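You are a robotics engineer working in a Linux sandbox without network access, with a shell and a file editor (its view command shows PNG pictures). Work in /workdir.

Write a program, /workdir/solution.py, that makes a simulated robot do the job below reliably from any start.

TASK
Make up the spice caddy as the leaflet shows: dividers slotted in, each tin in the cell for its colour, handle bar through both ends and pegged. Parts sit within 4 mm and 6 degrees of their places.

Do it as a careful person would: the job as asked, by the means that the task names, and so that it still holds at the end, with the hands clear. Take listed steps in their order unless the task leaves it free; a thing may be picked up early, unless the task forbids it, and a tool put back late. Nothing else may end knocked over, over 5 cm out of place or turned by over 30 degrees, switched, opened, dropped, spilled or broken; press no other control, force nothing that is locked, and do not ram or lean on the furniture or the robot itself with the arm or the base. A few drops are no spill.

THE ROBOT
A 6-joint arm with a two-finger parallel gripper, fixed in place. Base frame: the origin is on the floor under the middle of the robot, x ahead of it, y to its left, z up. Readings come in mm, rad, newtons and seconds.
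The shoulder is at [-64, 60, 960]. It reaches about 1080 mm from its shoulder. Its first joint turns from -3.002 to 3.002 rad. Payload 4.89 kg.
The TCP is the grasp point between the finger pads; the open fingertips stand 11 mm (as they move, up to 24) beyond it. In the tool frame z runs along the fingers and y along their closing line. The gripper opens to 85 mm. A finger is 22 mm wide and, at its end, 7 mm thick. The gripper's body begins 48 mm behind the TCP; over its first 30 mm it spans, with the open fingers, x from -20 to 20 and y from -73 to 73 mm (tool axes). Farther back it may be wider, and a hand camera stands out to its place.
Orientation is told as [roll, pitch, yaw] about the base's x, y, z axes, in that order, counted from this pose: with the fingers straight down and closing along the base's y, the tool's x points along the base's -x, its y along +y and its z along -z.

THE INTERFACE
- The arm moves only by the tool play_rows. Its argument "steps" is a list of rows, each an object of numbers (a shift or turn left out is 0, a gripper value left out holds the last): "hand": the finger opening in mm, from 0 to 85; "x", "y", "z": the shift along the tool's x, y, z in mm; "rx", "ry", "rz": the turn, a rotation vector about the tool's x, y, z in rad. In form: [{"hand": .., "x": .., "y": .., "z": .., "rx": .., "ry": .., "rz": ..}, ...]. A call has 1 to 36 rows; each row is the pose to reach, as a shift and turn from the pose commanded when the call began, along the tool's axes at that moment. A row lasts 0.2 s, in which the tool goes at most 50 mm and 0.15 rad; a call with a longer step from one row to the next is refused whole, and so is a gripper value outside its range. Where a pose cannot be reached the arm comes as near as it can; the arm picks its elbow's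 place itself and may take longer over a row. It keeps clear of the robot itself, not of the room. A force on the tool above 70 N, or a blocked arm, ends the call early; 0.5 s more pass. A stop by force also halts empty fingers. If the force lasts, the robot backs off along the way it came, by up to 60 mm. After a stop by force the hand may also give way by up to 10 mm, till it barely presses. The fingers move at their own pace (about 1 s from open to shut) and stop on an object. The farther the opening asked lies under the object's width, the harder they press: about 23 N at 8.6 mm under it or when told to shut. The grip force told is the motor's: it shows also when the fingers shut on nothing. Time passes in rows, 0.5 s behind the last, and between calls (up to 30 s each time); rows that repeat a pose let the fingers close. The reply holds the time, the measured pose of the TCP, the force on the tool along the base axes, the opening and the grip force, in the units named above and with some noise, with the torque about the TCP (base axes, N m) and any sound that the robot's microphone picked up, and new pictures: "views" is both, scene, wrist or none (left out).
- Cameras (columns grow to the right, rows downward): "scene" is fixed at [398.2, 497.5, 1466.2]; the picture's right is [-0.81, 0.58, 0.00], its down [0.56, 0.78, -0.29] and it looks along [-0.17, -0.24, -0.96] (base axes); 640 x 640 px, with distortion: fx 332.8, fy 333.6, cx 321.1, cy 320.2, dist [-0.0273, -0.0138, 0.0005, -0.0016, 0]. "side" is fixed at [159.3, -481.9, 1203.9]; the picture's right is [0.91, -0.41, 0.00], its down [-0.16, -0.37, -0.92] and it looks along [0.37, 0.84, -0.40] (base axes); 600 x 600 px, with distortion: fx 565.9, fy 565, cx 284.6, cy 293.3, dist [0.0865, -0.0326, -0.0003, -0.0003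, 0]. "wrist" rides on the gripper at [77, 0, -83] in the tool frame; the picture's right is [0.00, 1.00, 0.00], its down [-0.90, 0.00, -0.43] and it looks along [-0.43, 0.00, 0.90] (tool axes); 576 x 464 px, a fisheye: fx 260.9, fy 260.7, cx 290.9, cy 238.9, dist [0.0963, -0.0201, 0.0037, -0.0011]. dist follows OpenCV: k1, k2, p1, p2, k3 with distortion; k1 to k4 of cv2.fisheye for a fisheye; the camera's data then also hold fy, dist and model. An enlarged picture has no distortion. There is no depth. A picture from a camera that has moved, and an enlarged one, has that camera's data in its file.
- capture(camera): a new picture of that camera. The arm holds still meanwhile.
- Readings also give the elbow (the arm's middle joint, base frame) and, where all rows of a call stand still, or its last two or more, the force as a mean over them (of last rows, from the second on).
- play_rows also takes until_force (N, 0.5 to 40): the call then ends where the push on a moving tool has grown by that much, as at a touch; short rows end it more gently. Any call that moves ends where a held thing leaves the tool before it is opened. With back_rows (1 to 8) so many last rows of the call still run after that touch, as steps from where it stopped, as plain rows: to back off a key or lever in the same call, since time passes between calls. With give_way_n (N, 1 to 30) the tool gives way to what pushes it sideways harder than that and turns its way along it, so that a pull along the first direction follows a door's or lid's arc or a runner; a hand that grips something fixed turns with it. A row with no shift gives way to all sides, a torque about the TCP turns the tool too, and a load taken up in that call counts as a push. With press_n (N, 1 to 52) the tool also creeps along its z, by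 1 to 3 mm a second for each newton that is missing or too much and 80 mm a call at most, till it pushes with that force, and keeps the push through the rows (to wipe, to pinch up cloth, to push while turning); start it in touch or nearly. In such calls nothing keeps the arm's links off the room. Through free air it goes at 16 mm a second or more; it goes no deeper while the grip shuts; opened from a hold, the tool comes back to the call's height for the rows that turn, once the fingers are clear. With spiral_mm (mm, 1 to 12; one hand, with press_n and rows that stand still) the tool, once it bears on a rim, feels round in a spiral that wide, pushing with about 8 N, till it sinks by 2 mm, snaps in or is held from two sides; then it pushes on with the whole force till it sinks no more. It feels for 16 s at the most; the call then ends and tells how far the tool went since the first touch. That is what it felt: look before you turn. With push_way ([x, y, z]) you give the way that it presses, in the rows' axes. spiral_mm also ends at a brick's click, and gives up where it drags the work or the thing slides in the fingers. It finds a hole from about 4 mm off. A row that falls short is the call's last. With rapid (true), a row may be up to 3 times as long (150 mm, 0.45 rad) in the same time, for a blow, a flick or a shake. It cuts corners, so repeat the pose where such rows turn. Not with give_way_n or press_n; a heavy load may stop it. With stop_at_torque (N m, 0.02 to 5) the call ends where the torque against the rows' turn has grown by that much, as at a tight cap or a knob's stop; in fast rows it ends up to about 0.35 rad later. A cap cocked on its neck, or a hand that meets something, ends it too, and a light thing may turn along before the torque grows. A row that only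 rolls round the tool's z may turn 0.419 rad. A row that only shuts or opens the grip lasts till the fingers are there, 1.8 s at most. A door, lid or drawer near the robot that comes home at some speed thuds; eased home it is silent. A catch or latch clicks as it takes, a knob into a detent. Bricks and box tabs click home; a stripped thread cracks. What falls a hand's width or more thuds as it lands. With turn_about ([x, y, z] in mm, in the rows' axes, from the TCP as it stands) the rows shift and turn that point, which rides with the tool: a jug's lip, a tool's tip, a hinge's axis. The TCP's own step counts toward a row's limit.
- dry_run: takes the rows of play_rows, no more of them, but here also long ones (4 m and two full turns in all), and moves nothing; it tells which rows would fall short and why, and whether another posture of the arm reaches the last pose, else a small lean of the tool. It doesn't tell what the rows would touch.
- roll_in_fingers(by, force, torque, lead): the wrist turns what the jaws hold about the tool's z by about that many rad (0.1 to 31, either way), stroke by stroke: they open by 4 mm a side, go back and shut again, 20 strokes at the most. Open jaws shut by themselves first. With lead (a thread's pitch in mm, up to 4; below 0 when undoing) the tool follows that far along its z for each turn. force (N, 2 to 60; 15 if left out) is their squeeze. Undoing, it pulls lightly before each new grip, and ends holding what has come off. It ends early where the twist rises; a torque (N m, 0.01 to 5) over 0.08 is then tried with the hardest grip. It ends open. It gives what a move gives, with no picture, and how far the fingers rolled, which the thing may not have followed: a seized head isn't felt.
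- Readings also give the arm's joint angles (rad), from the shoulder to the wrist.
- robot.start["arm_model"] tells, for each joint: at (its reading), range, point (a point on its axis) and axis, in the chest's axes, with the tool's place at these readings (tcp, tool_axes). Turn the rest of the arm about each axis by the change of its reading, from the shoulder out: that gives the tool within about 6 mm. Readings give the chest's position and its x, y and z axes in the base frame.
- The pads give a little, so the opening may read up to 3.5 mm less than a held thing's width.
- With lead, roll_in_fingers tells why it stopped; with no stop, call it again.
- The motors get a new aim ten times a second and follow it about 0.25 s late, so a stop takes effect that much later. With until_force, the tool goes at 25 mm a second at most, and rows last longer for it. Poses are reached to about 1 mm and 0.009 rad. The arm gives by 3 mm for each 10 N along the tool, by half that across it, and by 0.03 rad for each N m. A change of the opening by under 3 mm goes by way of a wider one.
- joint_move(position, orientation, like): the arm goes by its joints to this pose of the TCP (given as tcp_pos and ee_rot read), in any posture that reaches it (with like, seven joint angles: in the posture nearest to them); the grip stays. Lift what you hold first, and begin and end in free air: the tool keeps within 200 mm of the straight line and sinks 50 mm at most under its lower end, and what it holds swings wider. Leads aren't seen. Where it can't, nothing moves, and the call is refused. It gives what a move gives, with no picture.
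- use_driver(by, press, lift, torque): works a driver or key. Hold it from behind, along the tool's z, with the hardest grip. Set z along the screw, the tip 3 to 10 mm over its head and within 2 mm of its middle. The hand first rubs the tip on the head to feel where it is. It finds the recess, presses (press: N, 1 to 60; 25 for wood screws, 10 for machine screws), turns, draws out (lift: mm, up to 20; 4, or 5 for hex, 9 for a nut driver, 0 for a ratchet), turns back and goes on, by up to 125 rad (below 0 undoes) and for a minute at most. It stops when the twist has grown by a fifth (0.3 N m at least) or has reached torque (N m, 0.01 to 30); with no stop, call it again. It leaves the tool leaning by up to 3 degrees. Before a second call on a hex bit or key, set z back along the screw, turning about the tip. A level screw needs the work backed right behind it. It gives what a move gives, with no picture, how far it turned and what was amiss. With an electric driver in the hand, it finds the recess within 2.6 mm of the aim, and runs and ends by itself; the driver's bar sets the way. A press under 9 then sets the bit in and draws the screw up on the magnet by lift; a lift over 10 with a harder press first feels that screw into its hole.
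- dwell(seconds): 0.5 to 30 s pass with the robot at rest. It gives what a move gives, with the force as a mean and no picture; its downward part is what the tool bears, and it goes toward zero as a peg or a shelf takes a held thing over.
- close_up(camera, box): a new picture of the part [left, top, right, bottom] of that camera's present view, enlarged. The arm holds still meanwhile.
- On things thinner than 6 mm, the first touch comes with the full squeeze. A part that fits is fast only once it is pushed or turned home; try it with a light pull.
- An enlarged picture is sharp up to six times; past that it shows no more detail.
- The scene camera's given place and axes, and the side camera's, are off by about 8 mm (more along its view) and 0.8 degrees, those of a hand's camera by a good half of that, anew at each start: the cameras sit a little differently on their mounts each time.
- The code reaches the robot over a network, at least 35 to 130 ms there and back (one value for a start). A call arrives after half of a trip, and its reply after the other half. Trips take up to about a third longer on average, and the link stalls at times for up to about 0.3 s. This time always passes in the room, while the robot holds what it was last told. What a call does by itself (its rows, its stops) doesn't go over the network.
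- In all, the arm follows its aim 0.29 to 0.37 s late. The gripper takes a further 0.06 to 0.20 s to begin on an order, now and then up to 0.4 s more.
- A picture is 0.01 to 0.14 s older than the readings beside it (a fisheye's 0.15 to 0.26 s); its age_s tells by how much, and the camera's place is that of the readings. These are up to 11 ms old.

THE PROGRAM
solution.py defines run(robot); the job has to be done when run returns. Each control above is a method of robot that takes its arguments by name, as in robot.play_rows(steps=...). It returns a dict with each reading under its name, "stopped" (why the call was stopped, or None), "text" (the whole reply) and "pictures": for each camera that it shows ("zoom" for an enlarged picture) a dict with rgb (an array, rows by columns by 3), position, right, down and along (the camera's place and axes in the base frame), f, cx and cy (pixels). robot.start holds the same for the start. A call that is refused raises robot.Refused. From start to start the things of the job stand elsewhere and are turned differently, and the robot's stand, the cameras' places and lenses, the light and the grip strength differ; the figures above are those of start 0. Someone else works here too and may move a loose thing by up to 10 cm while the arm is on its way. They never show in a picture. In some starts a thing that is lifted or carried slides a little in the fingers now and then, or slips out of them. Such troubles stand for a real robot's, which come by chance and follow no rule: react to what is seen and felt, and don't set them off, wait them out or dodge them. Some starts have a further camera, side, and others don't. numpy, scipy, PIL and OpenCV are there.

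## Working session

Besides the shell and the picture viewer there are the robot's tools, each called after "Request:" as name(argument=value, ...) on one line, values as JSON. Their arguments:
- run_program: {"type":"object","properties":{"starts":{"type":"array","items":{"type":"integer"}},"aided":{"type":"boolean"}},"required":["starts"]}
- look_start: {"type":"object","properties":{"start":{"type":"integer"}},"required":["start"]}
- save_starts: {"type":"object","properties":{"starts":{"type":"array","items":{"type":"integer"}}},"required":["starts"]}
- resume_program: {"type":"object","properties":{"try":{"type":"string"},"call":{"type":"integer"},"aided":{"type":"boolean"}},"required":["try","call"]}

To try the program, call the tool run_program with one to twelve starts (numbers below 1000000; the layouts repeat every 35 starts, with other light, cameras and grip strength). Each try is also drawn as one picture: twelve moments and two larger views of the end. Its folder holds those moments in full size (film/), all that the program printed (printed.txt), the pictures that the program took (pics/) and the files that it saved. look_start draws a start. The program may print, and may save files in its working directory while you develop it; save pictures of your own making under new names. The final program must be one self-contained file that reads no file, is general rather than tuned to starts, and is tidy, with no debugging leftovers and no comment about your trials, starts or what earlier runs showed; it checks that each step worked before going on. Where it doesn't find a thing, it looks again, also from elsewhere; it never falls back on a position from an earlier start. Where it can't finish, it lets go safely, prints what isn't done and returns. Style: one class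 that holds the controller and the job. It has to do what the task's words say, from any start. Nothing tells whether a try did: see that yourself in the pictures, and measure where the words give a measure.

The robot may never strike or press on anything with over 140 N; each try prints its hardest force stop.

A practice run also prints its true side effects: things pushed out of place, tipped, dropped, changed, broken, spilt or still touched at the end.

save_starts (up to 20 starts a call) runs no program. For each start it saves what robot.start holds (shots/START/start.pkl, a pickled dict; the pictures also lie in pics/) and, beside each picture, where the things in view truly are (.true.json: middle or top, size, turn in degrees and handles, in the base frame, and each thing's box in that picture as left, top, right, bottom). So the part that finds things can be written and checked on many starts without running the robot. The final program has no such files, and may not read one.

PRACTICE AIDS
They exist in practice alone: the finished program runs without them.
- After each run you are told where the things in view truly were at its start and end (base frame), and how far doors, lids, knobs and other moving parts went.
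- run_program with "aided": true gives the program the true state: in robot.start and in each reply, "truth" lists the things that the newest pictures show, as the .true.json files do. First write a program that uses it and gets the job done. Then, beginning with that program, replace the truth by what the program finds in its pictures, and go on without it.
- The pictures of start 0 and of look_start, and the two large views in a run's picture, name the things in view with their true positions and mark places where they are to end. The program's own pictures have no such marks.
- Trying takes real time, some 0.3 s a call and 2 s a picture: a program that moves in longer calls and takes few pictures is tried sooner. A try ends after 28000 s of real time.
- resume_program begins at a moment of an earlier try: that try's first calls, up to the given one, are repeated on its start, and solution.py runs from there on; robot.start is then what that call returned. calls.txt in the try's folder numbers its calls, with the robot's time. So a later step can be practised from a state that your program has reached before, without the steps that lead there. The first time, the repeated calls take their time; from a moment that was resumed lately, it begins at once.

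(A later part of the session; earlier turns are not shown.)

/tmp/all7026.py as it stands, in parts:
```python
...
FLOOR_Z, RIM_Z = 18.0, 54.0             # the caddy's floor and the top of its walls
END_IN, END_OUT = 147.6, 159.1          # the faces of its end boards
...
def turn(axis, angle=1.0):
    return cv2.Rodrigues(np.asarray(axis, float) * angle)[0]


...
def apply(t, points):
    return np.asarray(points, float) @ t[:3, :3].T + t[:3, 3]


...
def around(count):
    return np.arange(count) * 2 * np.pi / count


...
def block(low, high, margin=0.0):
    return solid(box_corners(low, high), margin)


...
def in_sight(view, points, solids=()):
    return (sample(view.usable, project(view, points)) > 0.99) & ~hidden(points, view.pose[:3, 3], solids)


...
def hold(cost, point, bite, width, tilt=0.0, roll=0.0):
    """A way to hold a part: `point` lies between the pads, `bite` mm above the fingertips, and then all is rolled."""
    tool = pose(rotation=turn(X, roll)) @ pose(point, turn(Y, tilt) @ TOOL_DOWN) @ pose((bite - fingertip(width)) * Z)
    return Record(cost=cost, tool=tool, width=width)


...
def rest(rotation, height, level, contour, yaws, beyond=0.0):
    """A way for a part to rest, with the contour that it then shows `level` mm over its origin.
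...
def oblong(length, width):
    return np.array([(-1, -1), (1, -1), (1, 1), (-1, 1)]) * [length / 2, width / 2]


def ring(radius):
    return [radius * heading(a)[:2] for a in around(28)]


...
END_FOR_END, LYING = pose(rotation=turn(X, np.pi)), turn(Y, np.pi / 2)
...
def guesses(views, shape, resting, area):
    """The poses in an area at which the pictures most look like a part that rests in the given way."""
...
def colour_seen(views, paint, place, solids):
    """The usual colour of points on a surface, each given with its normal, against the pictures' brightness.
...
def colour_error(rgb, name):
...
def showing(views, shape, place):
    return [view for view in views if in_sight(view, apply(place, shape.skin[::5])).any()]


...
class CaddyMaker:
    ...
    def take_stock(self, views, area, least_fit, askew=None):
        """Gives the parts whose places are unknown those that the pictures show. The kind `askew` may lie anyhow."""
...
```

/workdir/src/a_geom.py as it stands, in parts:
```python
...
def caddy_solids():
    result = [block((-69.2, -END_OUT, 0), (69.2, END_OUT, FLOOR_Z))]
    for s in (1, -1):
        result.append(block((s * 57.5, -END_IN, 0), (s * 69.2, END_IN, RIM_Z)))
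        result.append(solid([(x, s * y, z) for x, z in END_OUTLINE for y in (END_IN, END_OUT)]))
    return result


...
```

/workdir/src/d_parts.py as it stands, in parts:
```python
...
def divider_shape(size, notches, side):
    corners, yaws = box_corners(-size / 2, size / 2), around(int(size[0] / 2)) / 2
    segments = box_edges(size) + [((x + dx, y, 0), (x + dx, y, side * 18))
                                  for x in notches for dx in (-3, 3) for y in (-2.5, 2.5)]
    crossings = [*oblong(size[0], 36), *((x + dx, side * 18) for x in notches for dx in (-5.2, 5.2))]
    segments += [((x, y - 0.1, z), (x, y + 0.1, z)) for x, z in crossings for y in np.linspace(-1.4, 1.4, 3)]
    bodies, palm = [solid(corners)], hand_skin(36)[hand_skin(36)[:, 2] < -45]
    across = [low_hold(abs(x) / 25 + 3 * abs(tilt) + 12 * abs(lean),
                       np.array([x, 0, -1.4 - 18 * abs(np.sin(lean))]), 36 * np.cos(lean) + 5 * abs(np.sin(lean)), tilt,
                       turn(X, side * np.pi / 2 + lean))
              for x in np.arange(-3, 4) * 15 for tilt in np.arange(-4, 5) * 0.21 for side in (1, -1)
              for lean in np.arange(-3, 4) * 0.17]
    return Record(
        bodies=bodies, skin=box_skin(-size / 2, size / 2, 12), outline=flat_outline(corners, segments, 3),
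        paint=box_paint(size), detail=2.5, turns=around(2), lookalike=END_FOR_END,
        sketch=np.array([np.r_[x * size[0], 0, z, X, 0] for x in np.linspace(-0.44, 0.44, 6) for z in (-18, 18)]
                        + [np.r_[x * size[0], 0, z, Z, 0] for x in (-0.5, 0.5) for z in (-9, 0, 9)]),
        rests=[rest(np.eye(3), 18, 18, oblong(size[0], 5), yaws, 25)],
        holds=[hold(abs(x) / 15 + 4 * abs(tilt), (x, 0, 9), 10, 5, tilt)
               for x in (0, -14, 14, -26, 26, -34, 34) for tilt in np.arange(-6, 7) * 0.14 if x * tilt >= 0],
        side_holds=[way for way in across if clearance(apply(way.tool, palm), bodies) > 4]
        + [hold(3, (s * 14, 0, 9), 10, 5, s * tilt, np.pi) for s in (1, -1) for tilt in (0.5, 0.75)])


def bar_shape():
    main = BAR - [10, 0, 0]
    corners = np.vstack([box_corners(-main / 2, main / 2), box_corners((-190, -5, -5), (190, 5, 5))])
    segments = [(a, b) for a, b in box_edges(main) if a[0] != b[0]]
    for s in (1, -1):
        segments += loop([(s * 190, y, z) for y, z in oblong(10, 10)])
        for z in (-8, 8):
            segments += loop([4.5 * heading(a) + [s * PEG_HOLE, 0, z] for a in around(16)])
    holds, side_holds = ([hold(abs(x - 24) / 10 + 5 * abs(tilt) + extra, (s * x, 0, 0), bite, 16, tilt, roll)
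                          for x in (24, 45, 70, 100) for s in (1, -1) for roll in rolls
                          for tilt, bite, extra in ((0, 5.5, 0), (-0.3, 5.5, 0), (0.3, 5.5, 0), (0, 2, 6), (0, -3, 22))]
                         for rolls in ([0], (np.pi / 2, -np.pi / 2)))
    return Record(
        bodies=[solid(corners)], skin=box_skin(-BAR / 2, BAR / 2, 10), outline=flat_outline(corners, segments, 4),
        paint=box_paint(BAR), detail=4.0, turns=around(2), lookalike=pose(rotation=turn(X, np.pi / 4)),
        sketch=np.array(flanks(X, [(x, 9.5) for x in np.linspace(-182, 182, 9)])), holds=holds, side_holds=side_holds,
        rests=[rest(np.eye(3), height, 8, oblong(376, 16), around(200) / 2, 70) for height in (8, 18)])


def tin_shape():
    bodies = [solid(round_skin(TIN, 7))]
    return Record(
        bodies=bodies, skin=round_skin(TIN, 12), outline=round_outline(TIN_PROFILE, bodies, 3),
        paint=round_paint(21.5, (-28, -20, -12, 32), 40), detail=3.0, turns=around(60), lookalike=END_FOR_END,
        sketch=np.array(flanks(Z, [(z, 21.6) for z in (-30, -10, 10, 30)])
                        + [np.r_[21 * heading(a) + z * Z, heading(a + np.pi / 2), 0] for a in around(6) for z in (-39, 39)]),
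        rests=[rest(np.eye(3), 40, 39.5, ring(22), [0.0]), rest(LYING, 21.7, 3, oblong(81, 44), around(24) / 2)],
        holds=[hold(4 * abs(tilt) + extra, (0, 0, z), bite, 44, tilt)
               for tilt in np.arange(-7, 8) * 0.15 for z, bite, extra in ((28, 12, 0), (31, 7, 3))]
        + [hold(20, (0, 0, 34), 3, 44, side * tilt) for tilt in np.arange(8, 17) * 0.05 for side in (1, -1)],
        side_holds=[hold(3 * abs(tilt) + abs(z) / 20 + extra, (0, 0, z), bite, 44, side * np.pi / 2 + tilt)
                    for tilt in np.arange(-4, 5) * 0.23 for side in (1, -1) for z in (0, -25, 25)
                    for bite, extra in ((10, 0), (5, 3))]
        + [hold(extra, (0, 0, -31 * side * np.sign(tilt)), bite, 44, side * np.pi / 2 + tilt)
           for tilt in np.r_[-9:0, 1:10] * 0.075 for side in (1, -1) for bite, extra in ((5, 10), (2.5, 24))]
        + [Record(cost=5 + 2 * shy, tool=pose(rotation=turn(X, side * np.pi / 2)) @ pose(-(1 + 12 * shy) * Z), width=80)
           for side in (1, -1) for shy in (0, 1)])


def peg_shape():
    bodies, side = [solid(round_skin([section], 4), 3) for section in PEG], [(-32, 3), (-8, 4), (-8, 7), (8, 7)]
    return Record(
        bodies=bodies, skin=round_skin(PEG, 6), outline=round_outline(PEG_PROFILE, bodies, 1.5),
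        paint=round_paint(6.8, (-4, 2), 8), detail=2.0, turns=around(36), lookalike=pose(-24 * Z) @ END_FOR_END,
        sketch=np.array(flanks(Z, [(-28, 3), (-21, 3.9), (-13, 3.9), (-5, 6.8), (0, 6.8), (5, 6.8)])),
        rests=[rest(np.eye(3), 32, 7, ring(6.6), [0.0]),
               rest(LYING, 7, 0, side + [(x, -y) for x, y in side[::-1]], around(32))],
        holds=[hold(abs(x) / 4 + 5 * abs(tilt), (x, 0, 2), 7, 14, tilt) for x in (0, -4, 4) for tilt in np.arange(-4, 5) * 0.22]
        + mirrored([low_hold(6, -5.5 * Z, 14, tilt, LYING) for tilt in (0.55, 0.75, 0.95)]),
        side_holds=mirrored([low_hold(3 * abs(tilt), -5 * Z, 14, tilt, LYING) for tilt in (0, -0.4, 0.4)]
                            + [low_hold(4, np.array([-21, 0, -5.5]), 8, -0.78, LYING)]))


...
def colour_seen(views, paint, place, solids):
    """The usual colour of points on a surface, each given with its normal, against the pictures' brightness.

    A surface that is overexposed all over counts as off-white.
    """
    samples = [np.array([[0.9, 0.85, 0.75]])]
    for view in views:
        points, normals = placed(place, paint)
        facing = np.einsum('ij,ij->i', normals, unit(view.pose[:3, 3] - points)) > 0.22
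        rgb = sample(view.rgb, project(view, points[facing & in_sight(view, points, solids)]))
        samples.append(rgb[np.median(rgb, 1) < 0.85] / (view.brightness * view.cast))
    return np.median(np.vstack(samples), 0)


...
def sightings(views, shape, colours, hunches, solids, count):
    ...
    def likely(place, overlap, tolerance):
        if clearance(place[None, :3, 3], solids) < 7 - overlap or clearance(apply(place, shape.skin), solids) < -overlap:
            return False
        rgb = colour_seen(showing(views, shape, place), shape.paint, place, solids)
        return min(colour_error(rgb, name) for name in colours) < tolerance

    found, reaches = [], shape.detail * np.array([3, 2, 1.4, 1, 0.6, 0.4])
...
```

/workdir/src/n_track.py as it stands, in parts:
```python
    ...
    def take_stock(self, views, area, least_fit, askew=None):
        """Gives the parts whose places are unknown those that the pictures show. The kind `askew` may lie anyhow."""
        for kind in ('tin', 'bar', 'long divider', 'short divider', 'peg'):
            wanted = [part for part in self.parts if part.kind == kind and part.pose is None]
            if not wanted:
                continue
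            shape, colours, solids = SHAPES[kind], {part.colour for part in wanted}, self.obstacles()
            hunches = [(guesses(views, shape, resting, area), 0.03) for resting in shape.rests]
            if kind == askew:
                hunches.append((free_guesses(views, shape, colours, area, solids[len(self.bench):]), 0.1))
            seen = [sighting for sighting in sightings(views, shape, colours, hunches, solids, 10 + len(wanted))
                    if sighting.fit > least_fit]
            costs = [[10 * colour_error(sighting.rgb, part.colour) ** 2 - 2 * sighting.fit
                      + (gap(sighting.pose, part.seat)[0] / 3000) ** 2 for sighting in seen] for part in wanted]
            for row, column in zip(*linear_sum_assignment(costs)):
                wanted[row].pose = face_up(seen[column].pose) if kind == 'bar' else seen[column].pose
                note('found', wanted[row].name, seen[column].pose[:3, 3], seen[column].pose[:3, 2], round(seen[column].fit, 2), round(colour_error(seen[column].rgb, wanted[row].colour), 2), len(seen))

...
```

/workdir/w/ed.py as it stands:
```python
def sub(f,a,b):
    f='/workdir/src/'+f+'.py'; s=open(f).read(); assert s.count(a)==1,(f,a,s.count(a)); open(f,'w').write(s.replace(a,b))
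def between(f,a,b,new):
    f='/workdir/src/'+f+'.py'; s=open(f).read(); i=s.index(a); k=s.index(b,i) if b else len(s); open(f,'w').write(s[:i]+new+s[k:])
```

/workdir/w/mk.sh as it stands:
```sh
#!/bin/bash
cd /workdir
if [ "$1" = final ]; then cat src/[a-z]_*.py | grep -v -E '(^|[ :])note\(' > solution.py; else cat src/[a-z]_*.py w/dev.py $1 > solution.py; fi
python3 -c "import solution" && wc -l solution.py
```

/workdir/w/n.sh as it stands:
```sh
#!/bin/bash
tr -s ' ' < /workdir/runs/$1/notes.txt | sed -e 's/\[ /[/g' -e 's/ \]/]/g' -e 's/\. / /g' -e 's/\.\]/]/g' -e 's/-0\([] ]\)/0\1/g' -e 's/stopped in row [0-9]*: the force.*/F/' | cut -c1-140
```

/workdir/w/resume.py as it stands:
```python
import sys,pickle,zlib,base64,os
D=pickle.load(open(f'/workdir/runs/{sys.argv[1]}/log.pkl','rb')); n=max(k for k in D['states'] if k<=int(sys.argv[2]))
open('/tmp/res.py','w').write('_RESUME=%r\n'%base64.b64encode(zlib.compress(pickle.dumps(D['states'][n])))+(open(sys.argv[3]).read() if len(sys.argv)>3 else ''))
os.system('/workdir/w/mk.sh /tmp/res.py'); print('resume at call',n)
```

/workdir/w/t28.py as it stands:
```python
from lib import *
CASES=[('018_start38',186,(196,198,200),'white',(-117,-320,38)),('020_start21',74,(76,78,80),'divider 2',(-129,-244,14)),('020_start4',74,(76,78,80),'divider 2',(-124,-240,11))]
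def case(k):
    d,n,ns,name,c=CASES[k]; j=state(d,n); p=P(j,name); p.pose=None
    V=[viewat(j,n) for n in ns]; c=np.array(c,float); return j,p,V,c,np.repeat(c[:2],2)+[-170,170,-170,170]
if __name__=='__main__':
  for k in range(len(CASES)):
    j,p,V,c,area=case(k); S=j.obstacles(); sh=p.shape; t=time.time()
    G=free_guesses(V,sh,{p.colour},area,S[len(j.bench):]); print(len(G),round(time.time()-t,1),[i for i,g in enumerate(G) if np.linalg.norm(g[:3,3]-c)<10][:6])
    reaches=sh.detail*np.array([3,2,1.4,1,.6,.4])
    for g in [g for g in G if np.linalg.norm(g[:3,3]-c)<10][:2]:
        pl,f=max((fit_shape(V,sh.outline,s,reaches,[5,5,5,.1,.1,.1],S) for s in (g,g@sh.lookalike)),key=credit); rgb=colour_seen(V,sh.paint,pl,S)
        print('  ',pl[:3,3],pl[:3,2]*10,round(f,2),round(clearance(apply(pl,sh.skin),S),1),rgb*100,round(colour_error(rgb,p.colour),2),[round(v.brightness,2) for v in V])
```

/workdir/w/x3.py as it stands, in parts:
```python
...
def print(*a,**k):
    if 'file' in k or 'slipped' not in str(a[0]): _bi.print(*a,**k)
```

View /tmp/a.png

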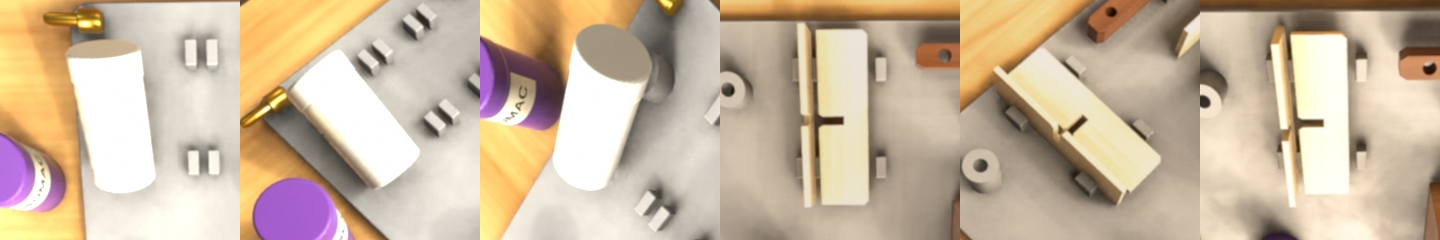

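```bash
cd /workdir/w; cat > e.py <<'E'
from ed import *
sub('d_parts','''    A surface that is overexposed all over counts as off-white.
    """
    samples = [np.array([[0.9, 0.85, 0.75]])]
''','''    Points that are overexposed to white count as off-white.
    """
    off_white = np.array([[0.9, 0.85, 0.75]])
    samples = [off_white]
''')
sub('d_parts','''        samples.append(rgb[np.median(rgb, 1) < 0.85] / (view.brightness * view.cast))
''','''        samples += [rgb[np.median(rgb, 1) < 0.85] / (view.brightness * view.cast),
                    off_white.repeat((rgb.min(1) > 0.8).sum() // 2, 0)]
''')
sub('d_parts','''        rests=[rest(np.eye(3), 18, 18, oblong(size[0], 5), yaws, 25)],
''','''        rests=[rest(np.eye(3), 18, 18, oblong(size[0], 5), yaws, 25)],
        falls=[rest(turn(X, np.pi / 2), height, 2.5, oblong(size[0], 36), yaws, 25) for height in (2.5, 15)],
''')
sub('d_parts',"around(200) / 2, 70) for height in (8, 18)])","around(200) / 2, 70) for height in (8, 18)], falls=[])")
sub('d_parts',"""around(24) / 2)],
""","""around(24) / 2)],
        falls=[rest(np.eye(3), FLOOR_Z + 40, 39.5, ring(22), [0.0])]
        + [rest(LYING, height + 21.7, 3, oblong(81, 44), around(24) / 2) for height in (12, RIM_Z)],
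""")
sub('d_parts',"""side[::-1]], around(32))],
""","""side[::-1]], around(32))], falls=[],
""")
sub('n_track','''            if kind == askew:
''','''            if kind == askew:
                hunches += [(guesses(views, shape, resting, area), 0.1) for resting in shape.falls]
''')
E
python3 e.py; cat > t33.py <<'E'
from t28 import *
for k in (0,1,2):
    j,p,V,c,area=case(k); t=time.time(); j.take_stock(V,area,.55,p.kind); print(round(time.time()-t))
E
python3 t33.py; for s in 73 74 83 84 85; do ./n.sh 024_start$s | grep -A14 'lose.*slipped' | grep -E 'search|found' | cut -d' ' -f2- ; done
```

```text
found white tin [-117.3 -323.4   39.2] [-0.9 -0.   0.5] 0.66 0.06 1
10
found short divider 2 [ 15.3 -81.1  21.6] [ 0. -0.  1.] 0.79 0.16 3
8
found short divider 2 [-123.7 -238.7    9.5] [ 0.  -0.9 -0.4] 0.73 0.11 1
8
search short divider 3 [-48.5 149.8 215.5]
found short divider 3 [-111 248.8 18] [0 0 1] 0.96 0.07 1
search black tin [111.6 309 79.7]
found black tin [112.5 309.5 39.6] [0 0 1] 0.92 0.18 1
search green tin [-19.8 -329.3 81]
found green tin [-20.2 -333.7 39.9] [0 0 1] 0.93 0.12 1
search teal tin [12.6 -266.1 218.3]
found teal tin [-30.3 -324.2 21.8] [-0.6 -0.8 0] 0.92 0.25 1
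search handle bar [-172.8 0.8 59.2]
found handle bar [-173.4 1.2 17.6] [0 0 1] 0.97 0.03 1
search short divider 2 [-130.4 -222.1 59.4]
found short divider 2 [-130.4 -222 18.6] [0 0 1] 0.92 0.04 1
search white tin [42.7 -227.3 227.6]
found white tin [28.9 -338.5 40.1] [0 0 1] 0.81 0.16 1
search yellow tin [13.8 358.7 224.6]
found yellow tin [-17.7 423.9 30.4] [0 0 1] 0.84 0.06 1
search yellow tin [-18.1 423.3 30.6]
found yellow tin [-17.7 424.2 30.1] [0 0 1] 0.83 0.08 1
search left peg [4.6 219 305.4]
found left peg [6.8 234.4 31.5] [0 0 1] 0.89 0.1 1
search handle bar [-195.1 -74.5 201.1]
found handle bar [-234.5 -85.6 -2.2] [0.1 0 1] 0.97 0.08 2
search white tin [135.8 -183.2 199.9]
found white tin [176.6 -273.3 30.1] [0 0 1] 0.84 0.08 1
search left peg [-48.2 393.9 221.2]
found left peg [-123.1 481.9 -2.4] [0.8 -0.7 0] 0.92 0.11 1
search left peg [-156.2 -0.5 85.6]
found left peg [-148.7 -17.2 6.8] [-0.1 1 0] 0.81 0.06 1
```

```bash
cd /workdir/w; cat > e.py <<'E'
from ed import *
sub('a_geom',"result = [block((-69.2, -END_OUT, 0), (69.2, END_OUT, FLOOR_Z))]","result = [block((-69.2, -END_OUT, -30), (69.2, END_OUT, FLOOR_Z))]")
sub('d_parts','''        rgb = colour_seen(showing(views, shape, place), shape.paint, place, solids)
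        return min(colour_error(rgb, name) for name in colours) < tolerance
''','''        seen = showing(views, shape, place)
        rgb = colour_seen(seen, shape.paint, place, solids)
        return (min(colour_error(rgb, name) for name in colours) < tolerance
                and sum(in_sight(view, apply(place, shape.skin), solids).mean() for view in seen) > 1)
''')
E
python3 e.py; python3 t33.py; cat x1.py;  python3 resume.py 020_start21 74 x1.py
```

```text
found white tin [-117.4 -323.3   39.3] [-0.9 -0.   0.5] 0.67 0.06 1
9
found short divider 2 [-128.9 -241.8   15. ] [ 0. -1.  0.] 0.78 0.16 2
8
found short divider 2 [-123.8 -239.7   11.8] [ 0.  -0.9 -0.5] 0.85 0.13 1
9
def _make_up(self):
    self.parts[3].done=False
    for p in self.parts[:4]:
        if not p.done: self.fit_in(p)
CaddyMaker.make_up=_make_up
1812 solution.py
resume at call 74
```

Request:
resume_program(try="020_start21", call=74)

```text
start 21: the program ran to its end; ended at 228 s after 22 calls; force stops 0; side effects: none; picture: runs/029_start21/film.png
truly, at the start (base frame, mm): short divider middle [480.0, 602.0, 768.0], turned 0.0 degrees; short divider middle [480.0, 648.0, 768.0], turned 0.0 degrees; short divider middle [480.0, 158.0, 768.0], turned 0.0 degrees; short divider middle [480.0, 112.0, 768.0], turned 0.0 degrees; long divider middle [490.0, 380.0, 768.0], turned -90.0 degrees; black spice tin middle [654.0, 782.0, 780.0], turned -117.0 degrees; green spice tin middle [612.0, -52.0, 761.0], turned -8.0 degrees; pink spice tin middle [785.0, 684.0, 780.0], turned -82.0 degrees; white spice tin middle [507.0, -9.0, 780.0], turned -93.0 degrees; blue spice tin middle [764.0, 24.0, 780.0], turned -81.0 degrees; red spice tin middle [689.0, -16.0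, 780.0], turned -115.0 degrees; yellow spice tin middle [358.0, 666.0, 780.0], turned 174.0 degrees; purple spice tin middle [616.0, 92.0, 790.0], turned 174.0 degrees; orange spice tin middle [712.0, 682.0, 790.0], turned 137.0 degrees; teal spice tin middle [506.0, 771.0, 780.0], turned -27.0 degrees; handle bar middle [438.0, 380.0, 768.0], turned -90.0 degrees
truly, at the end (base frame, mm): short divider middle [610.0, 293.0, 786.0], turned 0.0 degrees; short divider middle [609.0, 351.0, 786.0], turned 0.0 degrees; short divider middle [481.0, 138.0, 764.0], turned 0.0 degrees; short divider middle [480.0, 112.0, 768.0], turned 0.0 degrees; long divider middle [490.0, 380.0, 768.0], turned -90.0 degrees; black spice tin middle [654.0, 782.0, 780.0], turned -117.0 degrees; green spice tin middle [612.0, -52.0, 761.0], turned -8.0 degrees; pink spice tin middle [785.0, 684.0, 780.0], turned -82.0 degrees; white spice tin middle [507.0, -9.0, 780.0], turned -93.0 degrees; blue spice tin middle [764.0, 24.0, 780.0], turned -81.0 degrees; red spice tin middle [689.0, -16.0, 780.0], turned -115.0 degrees; yellow spice tin middle [358.0, 666.0, 780.0], turned 174.0 degrees; purple spice tin middle [616.0, 92.0, 790.0], turned 174.0 degrees; orange spice tin middle [712.0, 682.0, 790.0], turned 137.0 degrees; teal spice tin middle [506.0, 771.0, 780.0], turned -27.0 degrees; handle bar middle [438.0, 380.0, 768.0], turned -90.0 degrees
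short divider 3: no way to take it was found
short divider 4: no way to take it was found
Not in place: short divider 3, short divider 4, long divider, black tin, green tin, pink tin, white tin, blue tin, red tin, yellow tin, purple tin, orange tin, teal tin, handle bar, right peg, left peg
calls 22 real 61 cpu 25
[]
```

```bash
cd /workdir/w; ./n.sh 029_start21 | grep -E -v 'loose|caddy|lose|measure .* tin|in hand|True' | cut -c1-110 | head -50
```

```text
[0] search short divider 2 [-125.5 -220.3 77.7]
[6] measure short divider 3 [0.3 0.1 -0.6] [3.4 -3.3 -2.5] 0.85 3
[6] found short divider 2 [-129 -242 14.8] [0 -1 0.1] 0.88 0.16 1
[6] plan short divider 2 0.1 hold [0 0 23.3 0 0 0] 21 to 0 [0 -29.2 35.9]
[8] measure short divider 2 [0.4 0.3 0] [-2.3 -0.6 -0.2] 0.94 1
[10] grasp short divider 2 [-1 -0.1 0 -1.8 -1.1 2.3] 4.9 [0.1 0.8 0.7]
[21] measure short divider 2 [-0.6 0.5 0.1] [-0.2 -6.5 -2.1] 0.9 1
[21] seated? short divider 2 [-0.6 0.5 0.1] [-0.4 0]
[21] TROUBLE short divider 3 no way to take it was found
[21] TROUBLE short divider 4 no way to take it was found
```

```bash
cd /workdir/w; cat > e.py <<'E'
from ed import *
sub('d_parts','''        holds=[hold(abs(x) / 15 + 4 * abs(tilt), (x, 0, 9), 10, 5, tilt)
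               for x in (0, -14, 14, -26, 26, -34, 34) for tilt in np.arange(-6, 7) * 0.14 if x * tilt >= 0],
''','''        holds=[hold(abs(x) / 15 + 4 * abs(tilt) + extra, (x, 0, z), bite, 5, tilt)
               for x in (0, -14, 14, -26, 26, -34, 34) for tilt in np.arange(-6, 7) * 0.14 if x * tilt >= 0
               for z, bite, extra in ((9, 10, 0), (13, 4, 10))],
''')
E
python3 e.py;  python3 resume.py 020_start21 74 x1.py
```

```text
1813 solution.py
resume at call 74
```

Request:
resume_program(try="020_start21", call=74)

```text
start 21: the program ran to its end; ended at 349 s after 86 calls; force stops 0; side effects: none; picture: runs/030_start21/film.png
truly, at the start (base frame, mm): short divider middle [480.0, 602.0, 768.0], turned 0.0 degrees; short divider middle [480.0, 648.0, 768.0], turned 0.0 degrees; short divider middle [480.0, 158.0, 768.0], turned 0.0 degrees; short divider middle [480.0, 112.0, 768.0], turned 0.0 degrees; long divider middle [490.0, 380.0, 768.0], turned -90.0 degrees; black spice tin middle [654.0, 782.0, 780.0], turned -117.0 degrees; green spice tin middle [612.0, -52.0, 761.0], turned -8.0 degrees; pink spice tin middle [785.0, 684.0, 780.0], turned -82.0 degrees; white spice tin middle [507.0, -9.0, 780.0], turned -93.0 degrees; blue spice tin middle [764.0, 24.0, 780.0], turned -81.0 degrees; red spice tin middle [689.0, -16.0, 780.0], turned -115.0 degrees; yellow spice tin middle [358.0, 666.0, 780.0], turned 174.0 degrees; purple spice tin middle [616.0, 92.0, 790.0], turned 174.0 degrees; orange spice tin middle [712.0, 682.0, 790.0], turned 137.0 degrees; teal spice tin middle [506.0, 771.0, 780.0], turned -27.0 degrees; handle bar middle [438.0, 380.0, 768.0], turned -90.0 degrees
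truly, at the end (base frame, mm): short divider middle [610.0, 293.0, 786.0], turned 0.0 degrees; short divider middle [609.0, 351.0, 786.0], turned 0.0 degrees; short divider middle [609.0, 467.0, 786.0], turned -180.0 degrees; short divider middle [610.0, 409.0, 786.0], turned 0.0 degrees; long divider middle [490.0, 380.0, 768.0], turned -90.0 degrees; black spice tin middle [654.0, 782.0, 780.0], turned -117.0 degrees; green spice tin middle [612.0, -52.0, 761.0], turned -8.0 degrees; pink spice tin middle [785.0, 684.0, 780.0], turned -82.0 degrees; white spice tin middle [507.0, -9.0, 780.0], turned -93.0 degrees; blue spice tin middle [764.0, 24.0, 780.0], turned -81.0 degrees; red spice tin middle [689.0, -16.0, 780.0], turned -115.0 degrees; yellow spice tin middle [358.0, 666.0, 780.0], turned 174.0 degrees; purple spice tin middle [616.0, 92.0, 790.0], turned 174.0 degrees; orange spice tin middle [712.0, 682.0, 790.0], turned 137.0 degrees; teal spice tin middle [506.0, 771.0, 780.0], turned -27.0 degrees; handle bar middle [438.0, 380.0, 768.0], turned -90.0 degrees
short divider 4: the fingers did not close on it as planned
Not in place: long divider, black tin, green tin, pink tin, white tin, blue tin, red tin, yellow tin, purple tin, orange tin, teal tin, handle bar, right peg, left peg
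calls 86 real 149 cpu 29
[]
```

```bash
cd /workdir/w; ./n.sh 030_start21 | grep -E -v 'loose|caddy|lose|measure .* tin|in hand|True' | cut -c1-110 | tail -n +9 | head -50
```

```text
[21] plan short divider 3 10.3 hold [0 0 33.3 0 0 0] 21 to 0 [0.1 28.8 35.7]
[23] measure short divider 3 [0.1 0 0.1] [-0.3 0 1.6] 0.94 1
[25] grasp short divider 3 [1 0.5 0.2 -1.8 3.6 -2.2] 4.7 [0.6 -0.3 0]
[33] guide [0.3 0 0.5 -3.1 -0.9 0] [0.1 -0.3 0.8] False
[36] measure short divider 3 [0.1 -0.5 0.1] [-4.4 -5.1 -0.9] 0.92 1
[36] seated? short divider 3 [0.1 -0.5 0.1] [-0.3 0.3]
[36] plan short divider 4 8.7 hold [-0.7 24.1 0 -1545.6 329.4 -329.4] 52.0 to 2 [-166.5 -268 61.5]
[38] measure short divider 4 [0.4 0.1 -0.2] [0.3 0.3 0.3] 0.87 1
[40] grasp short divider 4 [0.2 -0.3 -3.5 3.6 -1.4 4.8] 24.3 [0.6 0 1]
[43] search short divider 4 [-128.6 -241.9 14.5]
[49] found short divider 4 [-129.9 -251.6 13.9] [0 -1 0] 0.79 0.12 2
[49] plan short divider 4 8.7 hold [19.7 23.7 0 -1513.9 493.3 -493.3] 52.0 to 2 [-166.5 -268 61.5]
[51] measure short divider 4 [0.3 0.2 0.3] [0 0 0.3] 0.88 1
[53] grasp short divider 4 [1 -0.4 -0.3 3.6 -2.2 0.7] 36.2 [-1.2 0.3 0.4]
[59] guide [0.5 -0.5 0.4 0.4 1.7 -2.6] [0.7 -0.1 0.2] False
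[62] measure short divider 4 [0.2 4.6 0] [-7.7 2.9 2.2] 0.84 1
[66] measure short divider 4 [0.4 4.6 0.3] [-78 0.8 17.3] 0.85 3
[66] plan short divider 4 5.8 hold [-33.6 0 21.1 0 -560 0] 21 to 0 [0.1 86.8 35.8]
[68] measure short divider 4 [0.2 0.4 0.1] [-1.8 -1.7 -15.8] 0.86 1
[70] grasp short divider 4 [0 0.3 0.6 0.5 -0.2 3] 5.3 [0.8 -0.7 0]
[85] measure short divider 4 [-0.6 0.5 -0.1] [0.8 0.2 -1] 0.92 3
[85] seated? short divider 4 [-0.5 0.9 -0.2] [0 0]
```

```bash
cd /workdir/w; sed -i "s/^    print(\[l\[-8:\].*$//" dev.py; ./mk.sh w/x3.py
```

```text
1835 solution.py
```

Request:
run_program(starts=[81,87,90,93,97], aided=true)

```text
start 81: the program ran to its end; ended at 439 s after 178 calls; force stops 0; side effects: none; picture: runs/031_start81/film.png
truly, at the start (base frame, mm): short divider middle [553.0, -267.0, 768.0], turned -45.0 degrees; short divider middle [585.0, -235.0, 768.0], turned -45.0 degrees; short divider middle [239.0, -581.0, 768.0], turned -45.0 degrees; short divider middle [206.0, -614.0, 768.0], turned -45.0 degrees; long divider middle [403.0, -431.0, 768.0], turned -135.0 degrees; black spice tin middle [852.0, -423.0, 761.0], turned 44.0 degrees; green spice tin middle [568.0, -600.0, 790.0], turned 133.0 degrees; pink spice tin middle [756.0, -206.0, 780.0], turned -3.0 degrees; white spice tin middle [205.0, -472.0, 780.0], turned -51.0 degrees; blue spice tin middle [175.0, -697.0, 790.0], turned -25.0 degrees; red spice tin middle [284.0, -709.0, 790.0], turned 43.0 degrees; yellow spice tin middle [748.0, -344.0, 790.0], turned 110.0 degrees; purple spice tin middle [278.0, -813.0, 790.0], turned -158.0 degrees; orange spice tin middle [651.0, -102.0, 780.0], turned -130.0 degrees; teal spice tin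 middle [703.0, -163.0, 780.0], turned -44.0 degrees; handle bar middle [366.0, -395.0, 768.0], turned -135.0 degrees
truly, at the end (base frame, mm): short divider middle [427.0, -578.0, 786.0], turned -45.0 degrees; short divider middle [252.0, -668.0, 752.0], turned 26.0 degrees; short divider middle [508.0, -496.0, 786.0], turned -45.0 degrees; short divider middle [467.0, -537.0, 786.0], turned -45.0 degrees; long divider middle [403.0, -431.0, 768.0], turned -135.0 degrees; black spice tin middle [852.0, -423.0, 761.0], turned 44.0 degrees; green spice tin middle [568.0, -600.0, 790.0], turned 133.0 degrees; pink spice tin middle [756.0, -206.0, 780.0], turned -3.0 degrees; white spice tin middle [205.0, -472.0, 780.0], turned -51.0 degrees; blue spice tin middle [101.0, -718.0, 762.0], turned 129.0 degrees; red spice tin middle [284.0, -709.0, 790.0], turned 43.0 degrees; yellow spice tin middle [748.0, -344.0, 790.0], turned 110.0 degrees; purple spice tin middle [278.0, -813.0, 790.0], turned -158.0 degrees; orange spice tin middle [651.0, -102.0, 780.0], turned -130.0 degrees; teal spice tin middle [703.0, -163.0, 780.0], turned -44.0 degrees; handle bar middle [366.0, -395.0, 768.0], turned -135.0 degrees
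short divider 4: no way to take it was found
FAILED short divider 4
short divider 4: no way to take it was found
FAILED short divider 4
short divider 4: no way to take it was found
FAILED short divider 4
Stopped: the step with the short divider could not be finished
Not in place: short divider 4, long divider, black tin, green tin, pink tin, white tin, blue tin, red tin, yellow tin, purple tin, orange tin, teal tin, handle bar, right peg, left peg
calls 178 real 477 cpu 119

start 87: the program ran to its end; ended at 480 s after 202 calls; force stops 0; side effects: none; picture: runs/031_start87/film.png
truly, at the start (base frame, mm): short divider middle [553.0, -267.0, 768.0], turned -45.0 degrees; short divider middle [585.0, -235.0, 768.0], turned -45.0 degrees; short divider middle [239.0, -581.0, 768.0], turned -45.0 degrees; short divider middle [206.0, -614.0, 768.0], turned -45.0 degrees; long divider middle [403.0, -431.0, 768.0], turned -135.0 degrees; black spice tin middle [769.0, -221.0, 780.0], turned -20.0 degrees; green spice tin middle [197.0, -782.0, 780.0], turned -86.0 degrees; pink spice tin middle [763.0, -364.0, 790.0], turned 49.0 degrees; white spice tin middle [55.0, -624.0, 780.0], turned 148.0 degrees; blue spice tin middle [412.0, -740.0, 790.0], turned 78.0 degrees; red spice tin middle [113.0, -697.0, 780.0], turned 174.0 degrees; yellow spice tin middle [696.0, -112.0, 761.0], turned 132.0 degrees; purple spice tin middle [263.0, -882.0, 761.0], turned -45.0 degrees; orange spice tin middle [538.0, -139.0, 780.0], turned -51.0 degrees; teal spice tin middle [605.0, -561.0, 790.0], turned 127.0 degrees; handle bar middle [366.0, -395.0, 768.0], turned -135.0 degrees
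truly, at the end (base frame, mm): short divider middle [508.0, -496.0, 786.0], turned -45.0 degrees; short divider middle [549.0, -455.0, 786.0], turned 135.0 degrees; short divider middle [467.0, -537.0, 786.0], turned -45.0 degrees; short divider middle [427.0, -578.0, 786.0], turned 135.0 degrees; long divider middle [389.0, -417.0, 760.0], turned -135.0 degrees; black spice tin middle [769.0, -221.0, 780.0], turned -20.0 degrees; green spice tin middle [197.0, -782.0, 780.0], turned -86.0 degrees; pink spice tin middle [763.0, -364.0, 790.0], turned 49.0 degrees; white spice tin middle [55.0, -624.0, 780.0], turned 148.0 degrees; blue spice tin middle [412.0, -740.0, 790.0], turned 78.0 degrees; red spice tin middle [113.0, -697.0, 780.0], turned 174.0 degrees; yellow spice tin middle [696.0, -112.0, 761.0], turned 132.0 degrees; purple spice tin middle [263.0, -882.0, 761.0], turned -45.0 degrees; orange spice tin middle [538.0, -139.0, 780.0], turned -51.0 degrees; teal spice tin middle [605.0, -561.0, 790.0], turned 127.0 degrees; handle bar middle [366.0, -395.0, 768.0], turned -135.0 degrees
long divider: no way to take it was found
FAILED long divider
long divider: no way to take it was found
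FAILED long divider
long divider: no way to take it was found
FAILED long divider
Stopped: the step with the long divider could not be finished
Not in place: long divider, black tin, green tin, pink tin, white tin, blue tin, red tin, yellow tin, purple tin, orange tin, teal tin, handle bar, right peg, left peg
calls 202 real 517 cpu 118

start 90: the program ran to its end; ended at 1737 s after 739 calls; force stops 0; side effects: none; picture: runs/031_start90/film.png
truly, at the start (base frame, mm): short divider middle [624.0, -197.0, 768.0], turned -45.0 degrees; short divider middle [656.0, -164.0, 768.0], turned -45.0 degrees; short divider middle [310.0, -511.0, 768.0], turned -45.0 degrees; short divider middle [277.0, -543.0, 768.0], turned -45.0 degrees; long divider middle [474.0, -361.0, 768.0], turned -135.0 degrees; black spice tin middle [877.0, -300.0, 790.0], turned 166.0 degrees; green spice tin middle [507.0, -754.0, 780.0], turned -167.0 degrees; pink spice tin middle [815.0, -257.0, 790.0], turned -3.0 degrees; white spice tin middle [197.0, -544.0, 790.0], turned 32.0 degrees; blue spice tin middle [140.0, -578.0, 780.0], turned 141.0 degrees; red spice tin middle [260.0, -730.0, 780.0], turned -131.0 degrees; yellow spice tin middle [684.0, -78.0, 790.0], turned 123.0 degrees; purple spice tin middle [453.0, -665.0, 790.0], turned 59.0 degrees; orange spice tin middle [816.0, -115.0, 761.0], turned -48.0 degrees; teal spice tin middle [866.0, -189.0, 780.0], turned -64.0 degrees; handle bar middle [407.0, -278.0, 754.0], turned 56.0 degrees
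truly, at the end (base frame, mm): short divider middle [579.0, -425.0, 786.0], turned -45.0 degrees; short divider middle [620.0, -384.0, 786.0], turned -45.0 degrees; short divider middle [538.0, -466.0, 786.0], turned -45.0 degrees; short divider middle [497.0, -507.0, 786.0], turned 135.0 degrees; long divider middle [559.0, -445.0, 786.0], turned -135.0 degrees; black spice tin middle [663.0, -384.0, 808.0], turned -114.0 degrees; green spice tin middle [621.0, -426.0, 808.0], turned 115.0 degrees; pink spice tin middle [580.0, -468.0, 808.0], turned -69.0 degrees; white spice tin middle [540.0, -509.0, 808.0], turned -1.0 degrees; blue spice tin middle [499.0, -548.0, 808.0], turned 94.0 degrees; red spice tin middle [619.0, -342.0, 808.0], turned -97.0 degrees; yellow spice tin middle [579.0, -383.0, 808.0], turned 53.0 degrees; purple spice tin middle [539.0, -424.0, 808.0], turned -41.0 degrees; orange spice tin middle [496.0, -465.0, 808.0], turned -126.0 degrees; teal spice tin middle [456.0, -508.0, 808.0], turned -132.0 degrees; handle bar middle [557.0, -447.0, 889.0], turned 45.0 degrees
white tin: the fingers met something on their way to it
purple tin: the fingers did not close on it as planned
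right peg: no way to take it was found
FAILED right peg
left peg: no way to take it was found
FAILED left peg
right peg: no way to take it was found
FAILED right peg
left peg: no way to take it was found
FAILED left peg
right peg: no way to take it was found
FAILED right peg
left peg: no way to take it was found
FAILED left peg
Stopped: the step with the peg could not be finished
Not in place: right peg, left peg
calls 739 real 1493 cpu 322

start 93: the program ran to its end; ended at 1227 s after 589 calls; force stops 0; side effects: none; picture: runs/031_start93/film.png
truly, at the start (base frame, mm): short divider middle [624.0, -197.0, 768.0], turned -45.0 degrees; short divider middle [656.0, -164.0, 768.0], turned -45.0 degrees; short divider middle [310.0, -511.0, 768.0], turned -45.0 degrees; short divider middle [277.0, -543.0, 768.0], turned -45.0 degrees; long divider middle [474.0, -361.0, 768.0], turned -135.0 degrees; black spice tin middle [581.0, -75.0, 780.0], turned 10.0 degrees; green spice tin middle [226.0, -667.0, 780.0], turned 36.0 degrees; pink spice tin middle [801.0, -332.0, 790.0], turned -34.0 degrees; white spice tin middle [322.0, -758.0, 780.0], turned 169.0 degrees; blue spice tin middle [434.0, -693.0, 790.0], turned -136.0 degrees; red spice tin middle [482.0, -648.0, 790.0], turned -144.0 degrees; yellow spice tin middle [787.0, -94.0, 780.0], turned 151.0 degrees; purple spice tin middle [405.0, -859.0, 761.0], turned -173.0 degrees; orange spice tin middle [716.0, -295.0, 790.0], turned 176.0 degrees; teal spice tin middle [876.0, -305.0, 790.0], turned 117.0 degrees; handle bar middle [437.0, -324.0, 768.0], turned -135.0 degrees
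truly, at the end (base frame, mm): short divider middle [579.0, -425.0, 786.0], turned -45.0 degrees; short divider middle [620.0, -384.0, 786.0], turned -45.0 degrees; short divider middle [538.0, -466.0, 786.0], turned -45.0 degrees; short divider middle [497.0, -507.0, 786.0], turned 135.0 degrees; long divider middle [558.0, -446.0, 786.0], turned -135.0 degrees; black spice tin middle [662.0, -385.0, 808.0], turned -92.0 degrees; green spice tin middle [622.0, -426.0, 808.0], turned 29.0 degrees; pink spice tin middle [580.0, -467.0, 808.0], turned -93.0 degrees; white spice tin middle [539.0, -508.0, 808.0], turned 157.0 degrees; blue spice tin middle [497.0, -549.0, 808.0], turned -28.0 degrees; red spice tin middle [620.0, -342.0, 808.0], turned -80.0 degrees; yellow spice tin middle [578.0, -383.0, 808.0], turned 72.0 degrees; purple spice tin middle [539.0, -424.0, 808.0], turned -143.0 degrees; orange spice tin middle [497.0, -465.0, 808.0], turned 20.0 degrees; teal spice tin middle [455.0, -506.0, 808.0], turned 39.0 degrees; handle bar middle [557.0, -448.0, 889.0], turned 45.0 degrees
left peg: no way to take it was found
FAILED left peg
left peg: no way to take it was found
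FAILED left peg
Stopped: the step with the peg could not be finished
Not in place: handle bar, left peg
calls 589 real 1105 cpu 183

start 97: the program ran to its end; ended at 720 s after 332 calls; force stops 0; side effects: none; picture: runs/031_start97/film.png
truly, at the start (base frame, mm): short divider middle [480.0, 602.0, 768.0], turned 0.0 degrees; short divider middle [480.0, 648.0, 768.0], turned 0.0 degrees; short divider middle [480.0, 158.0, 768.0], turned 0.0 degrees; short divider middle [480.0, 112.0, 768.0], turned 0.0 degrees; long divider middle [490.0, 380.0, 768.0], turned -90.0 degrees; black spice tin middle [552.0, 768.0, 780.0], turned -71.0 degrees; green spice tin middle [580.0, -12.0, 780.0], turned 19.0 degrees; pink spice tin middle [709.0, 633.0, 790.0], turned -168.0 degrees; white spice tin middle [600.0, 91.0, 790.0], turned 162.0 degrees; blue spice tin middle [769.0, 109.0, 780.0], turned -159.0 degrees; red spice tin middle [709.0, -15.0, 780.0], turned 80.0 degrees; yellow spice tin middle [350.0, 699.0, 761.0], turned 92.0 degrees; purple spice tin middle [697.0, 84.0, 790.0], turned -85.0 degrees; orange spice tin middle [784.0, 655.0, 780.0], turned 94.0 degrees; teal spice tin middle [712.0, 710.0, 790.0], turned 81.0 degrees; handle bar middle [380.0, 391.0, 748.0], turned 93.0 degrees
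truly, at the end (base frame, mm): short divider middle [616.0, 299.0, 786.0], turned 0.0 degrees; short divider middle [616.0, 473.0, 786.0], turned 0.0 degrees; short divider middle [616.0, 357.0, 786.0], turned 0.0 degrees; short divider middle [616.0, 415.0, 786.0], turned 0.0 degrees; long divider middle [616.0, 386.0, 797.0], turned -90.0 degrees; black spice tin middle [552.0, 768.0, 780.0], turned -71.0 degrees; green spice tin middle [580.0, -12.0, 780.0], turned 19.0 degrees; pink spice tin middle [709.0, 633.0, 790.0], turned -168.0 degrees; white spice tin middle [600.0, 91.0, 790.0], turned 162.0 degrees; blue spice tin middle [769.0, 109.0, 780.0], turned -159.0 degrees; red spice tin middle [709.0, -15.0, 780.0], turned 80.0 degrees; yellow spice tin middle [350.0, 699.0, 761.0], turned 92.0 degrees; purple spice tin middle [697.0, 84.0, 790.0], turned -85.0 degrees; orange spice tin middle [784.0, 655.0, 780.0], turned 94.0 degrees; teal spice tin middle [712.0, 710.0, 790.0], turned 81.0 degrees; handle bar middle [380.0, 391.0, 748.0], turned 93.0 degrees
short divider 4: the fingers did not close on it as planned
long divider: it did not go in
long divider: it did not go in
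long divider: the fingers did not close on it as planned
long divider: no way to take it was found
FAILED long divider
long divider: no way to take it was found
FAILED long divider
long divider: no way to take it was found
FAILED long divider
Stopped: the step with the long divider could not be finished
Not in place: long divider, black tin, green tin, pink tin, white tin, blue tin, red tin, yellow tin, purple tin, orange tin, teal tin, handle bar, right peg, left peg
calls 332 real 776 cpu 146
```

```bash
cd /workdir/w; F='loose|caddy|lose|in hand|True'; for s in 90 93; do ./n.sh 031_start$s | grep -E 'found.*peg|plan.*peg|INJECT|spiral|seated. (handle|.*peg)|TROUBLE' | tail -22 | grep -v 'no way' | cut -c1-100; done; echo; ./n.sh 031_start97 | sed -n '/plan long/,$p' | grep -E -v 'loose|lose|True|measure [^l]|FAILED' | cut -c1-90 | head -36;  ./n.sh 031_start97 | grep caddy | awk 'NR%3==0{printf "%s %s %s %s;",$1,$3,$4,$8}'
```

```text
[424] INJECT 3
[427] TROUBLE red tin it slipped out of the fingers
[520] TROUBLE purple tin the fingers did not close on it as planned
[546] INJECT 2
[549] TROUBLE orange tin it slipped out of the fingers
[563] TROUBLE orange tin it slipped out of the fingers
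[670] seated? handle bar [-1.4 -0.4 -0.6] [0.2 0.1]
[682] seated? handle bar [-2 -0.2 -0.8] [0 0]
[688] found right peg [-81.3 -111.5 7.3] [-0.1 -1 0] 0.82 0.01 1
[688] plan right peg 5.0 hold [4 0 19.3 0 0 0] 30 to 0 [-0.4 -172.7 156.2]
[693] INJECT 4
[696] TROUBLE right peg it slipped out of the fingers
[702] found right peg [209.5 274.6 -3.5] [0 1 0] 0.81 0.08 1
[714] seated? handle bar [-2 -0.2 -1] [-0.1 -0.3]
[726] seated? handle bar [-1.9 -0.2 -0.8] [0 -0.1]
[738] seated? handle bar [-2 -0.2 -0.8] [0 0]
[512] seated? right peg [0.5 -1.1 0.2] [0 -0.1]
[512] plan left peg 7.0 hold [-4 0 19.3 0 0 0] 30 to 0 [-0.2 169 155.8]
[527] seated? left peg [-0.5 -3 0.1] [0.1 0]
[539] seated? handle bar [-3.3 0.2 -1] [0 0.2]
[539] seated? right peg [0.6 -3.3 -2] [-0.1 1.6]
[539] seated? left peg [-0.3 -3.6 -1.8] [0.6 -1.1]
[539] seated? handle bar [-3.3 0.2 -1] [0 0.2]
[547] seated? handle bar [0.8 0 -0.5] [-0.3 0]
[547] seated? right peg [0.6 -3.3 -2] [-0.1 1.6]
[547] plan right peg 13.7 hold [4 0 19.3 0 0 0] 30 to 0 [-0.5 -170 156]
[561] spiral [0.9 0 -23.8]
[564] seated? right peg [-0.5 -1.2 -0.1] [0.2 0]
[564] seated? left peg [-0.3 -3.6 -1.8] [0.6 -1.1]
[576] seated? handle bar [-2.4 0.1 -1.2] [-0.1 0.3]
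[576] seated? right peg [-0.3 -1.3 0.9] [-0.3 1]
[576] seated? left peg [-1.4 -3.1 -2.3] [1 0.3]
[576] seated? left peg [-1.4 -3.1 -2.3] [1 0.3]
[588] seated? handle bar [-3.4 0.1 -0.8] [-0.2 0.1]
[588] seated? right peg [-0.3 -1.5 0.6] [-0.8 1.2]
[588] seated? left peg [-1.4 -3.5 -1.1] [1.6 0.6]

[164] plan long divider 0.2 hold [0 0 23.3 0 0 0] 21 to 0 [0 -0.1 36]
[166] measure long divider [-0.2 0 0.1] [0.1 -0.2 -0.3] 0.98 1
[168] grasp long divider [0.6 -0.8 0.9 0.9 0.9 -1.9] 4.6 [0.5 0.5 0.2]
[169] INJECT 0
[172] TROUBLE long divider it slipped out of the fingers
[172] search long divider [-116.2 0.8 77.5]
[178] caddy [-0.1 -0.2 -0.2 0 0 0.2] 0.91
[178] found long divider [-119.8 0.4 18] [0 0 1] 0.93 0.19 1
[178] plan long divider 0.2 hold [0 0 23.3 0 0 0] 21 to 0 [-0.1 -0.2 35.8]
[180] measure long divider [0.1 -0.1 0.1] [-0.1 -0.1 0.2] 0.98 1
[182] grasp long divider [0 0 0.3 3.4 -4.2 1.5] 4.5 [0 -0.4 0.3]
[185] in hand long divider 0.82 slid [0 5.9] 0.66 4.5
[186] caddy [-0.1 -0.2 0.5 0 0 -1.1] 0.94
[188] in hand long divider 0.83 slid [0 5.9] 0.67 4.5
[189] caddy [-0.2 0.1 0.2 0 0 -1.2] 0.93
[190] guide [0.3 -0.6 10.6 0 -4.8 1.7] [-0.1 0.8 1.8] False
[191] guide [0.4 -0.7 10.6 -2 -4.8 1.7] [1.2 -1.2 0.3] False
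[198] caddy [-0.1 0.4 0.6 0 0 -0.7] 0.87
[198] measure long divider [0.5 0.8 12.8] [79.4 0.2 1.8] 0.84 3
[198] seated? long divider [0.5 -0.4 12.4] [-4.5 0]
[198] seated? long divider [0.5 -0.4 12.4] [-4.5 0]
[198] plan long divider 0.2 hold [0 0 23.3 0 0 0] 21 to 0 [-0.1 0.4 36.6]
[200] measure long divider [0.1 0.1 0.1] [0.1 -2 0.3] 0.98 1
[202] grasp long divider [0.7 0 1.1 5.7 -1.6 1.5] 4.6 [0.5 0.4 0.1]
[205] in hand long divider 0.84 slid [0.5 5.9] 0.76 4.6
[206] caddy [-0.3 0.3 0 0 0 -0.8] 0.14
[208] in hand long divider 0.88 slid [0.5 5.9] 0.76 4.6
[210] in hand long divider 0.89 slid [0.5 5.9] 0.77 4.6
[211] guide [1.2 -0.9 13.1 2.3 -0.8 2.7] [0.2 -0.4 -10.5] False
[212] guide [1.1 -1 13.5 2.3 -0.8 2.7] [-0.2 -0.7 -10.1] False
[214] in hand long divider 0.91 slid [0.5 5.9] 0.83 4.6
[216] in hand long divider 0.92 slid [0.5 5.9] 0.83 4.6
[217] guide [1 -0.3 19.3 2.6 -3.3 5.2] [0.5 0.1 -11.3] False
[218] guide [1.1 -0.4 19.5 2.6 -1.3 5.2] [0.8 0.3 -9.8] False
[220] in hand long divider 0.92 slid [0.5 5.9] 0.82 4.6
[222] in hand long divider 0.9 slid [0.5 5.9] 0.82 4.6
[76] [0.8 0 -0.9];[103] [0.3 0.1 0.1];[137] [0.1 -0.3 -1.4];[164] [0 -0.1 0.2];[189] [-0.2 0.1 -1.2];[246] [2.5 0.8 2.7];[262] [6.1 0.6 26.3];[282] [5.6 5.7 1.8];[319] [6 5.6 0.5];
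```

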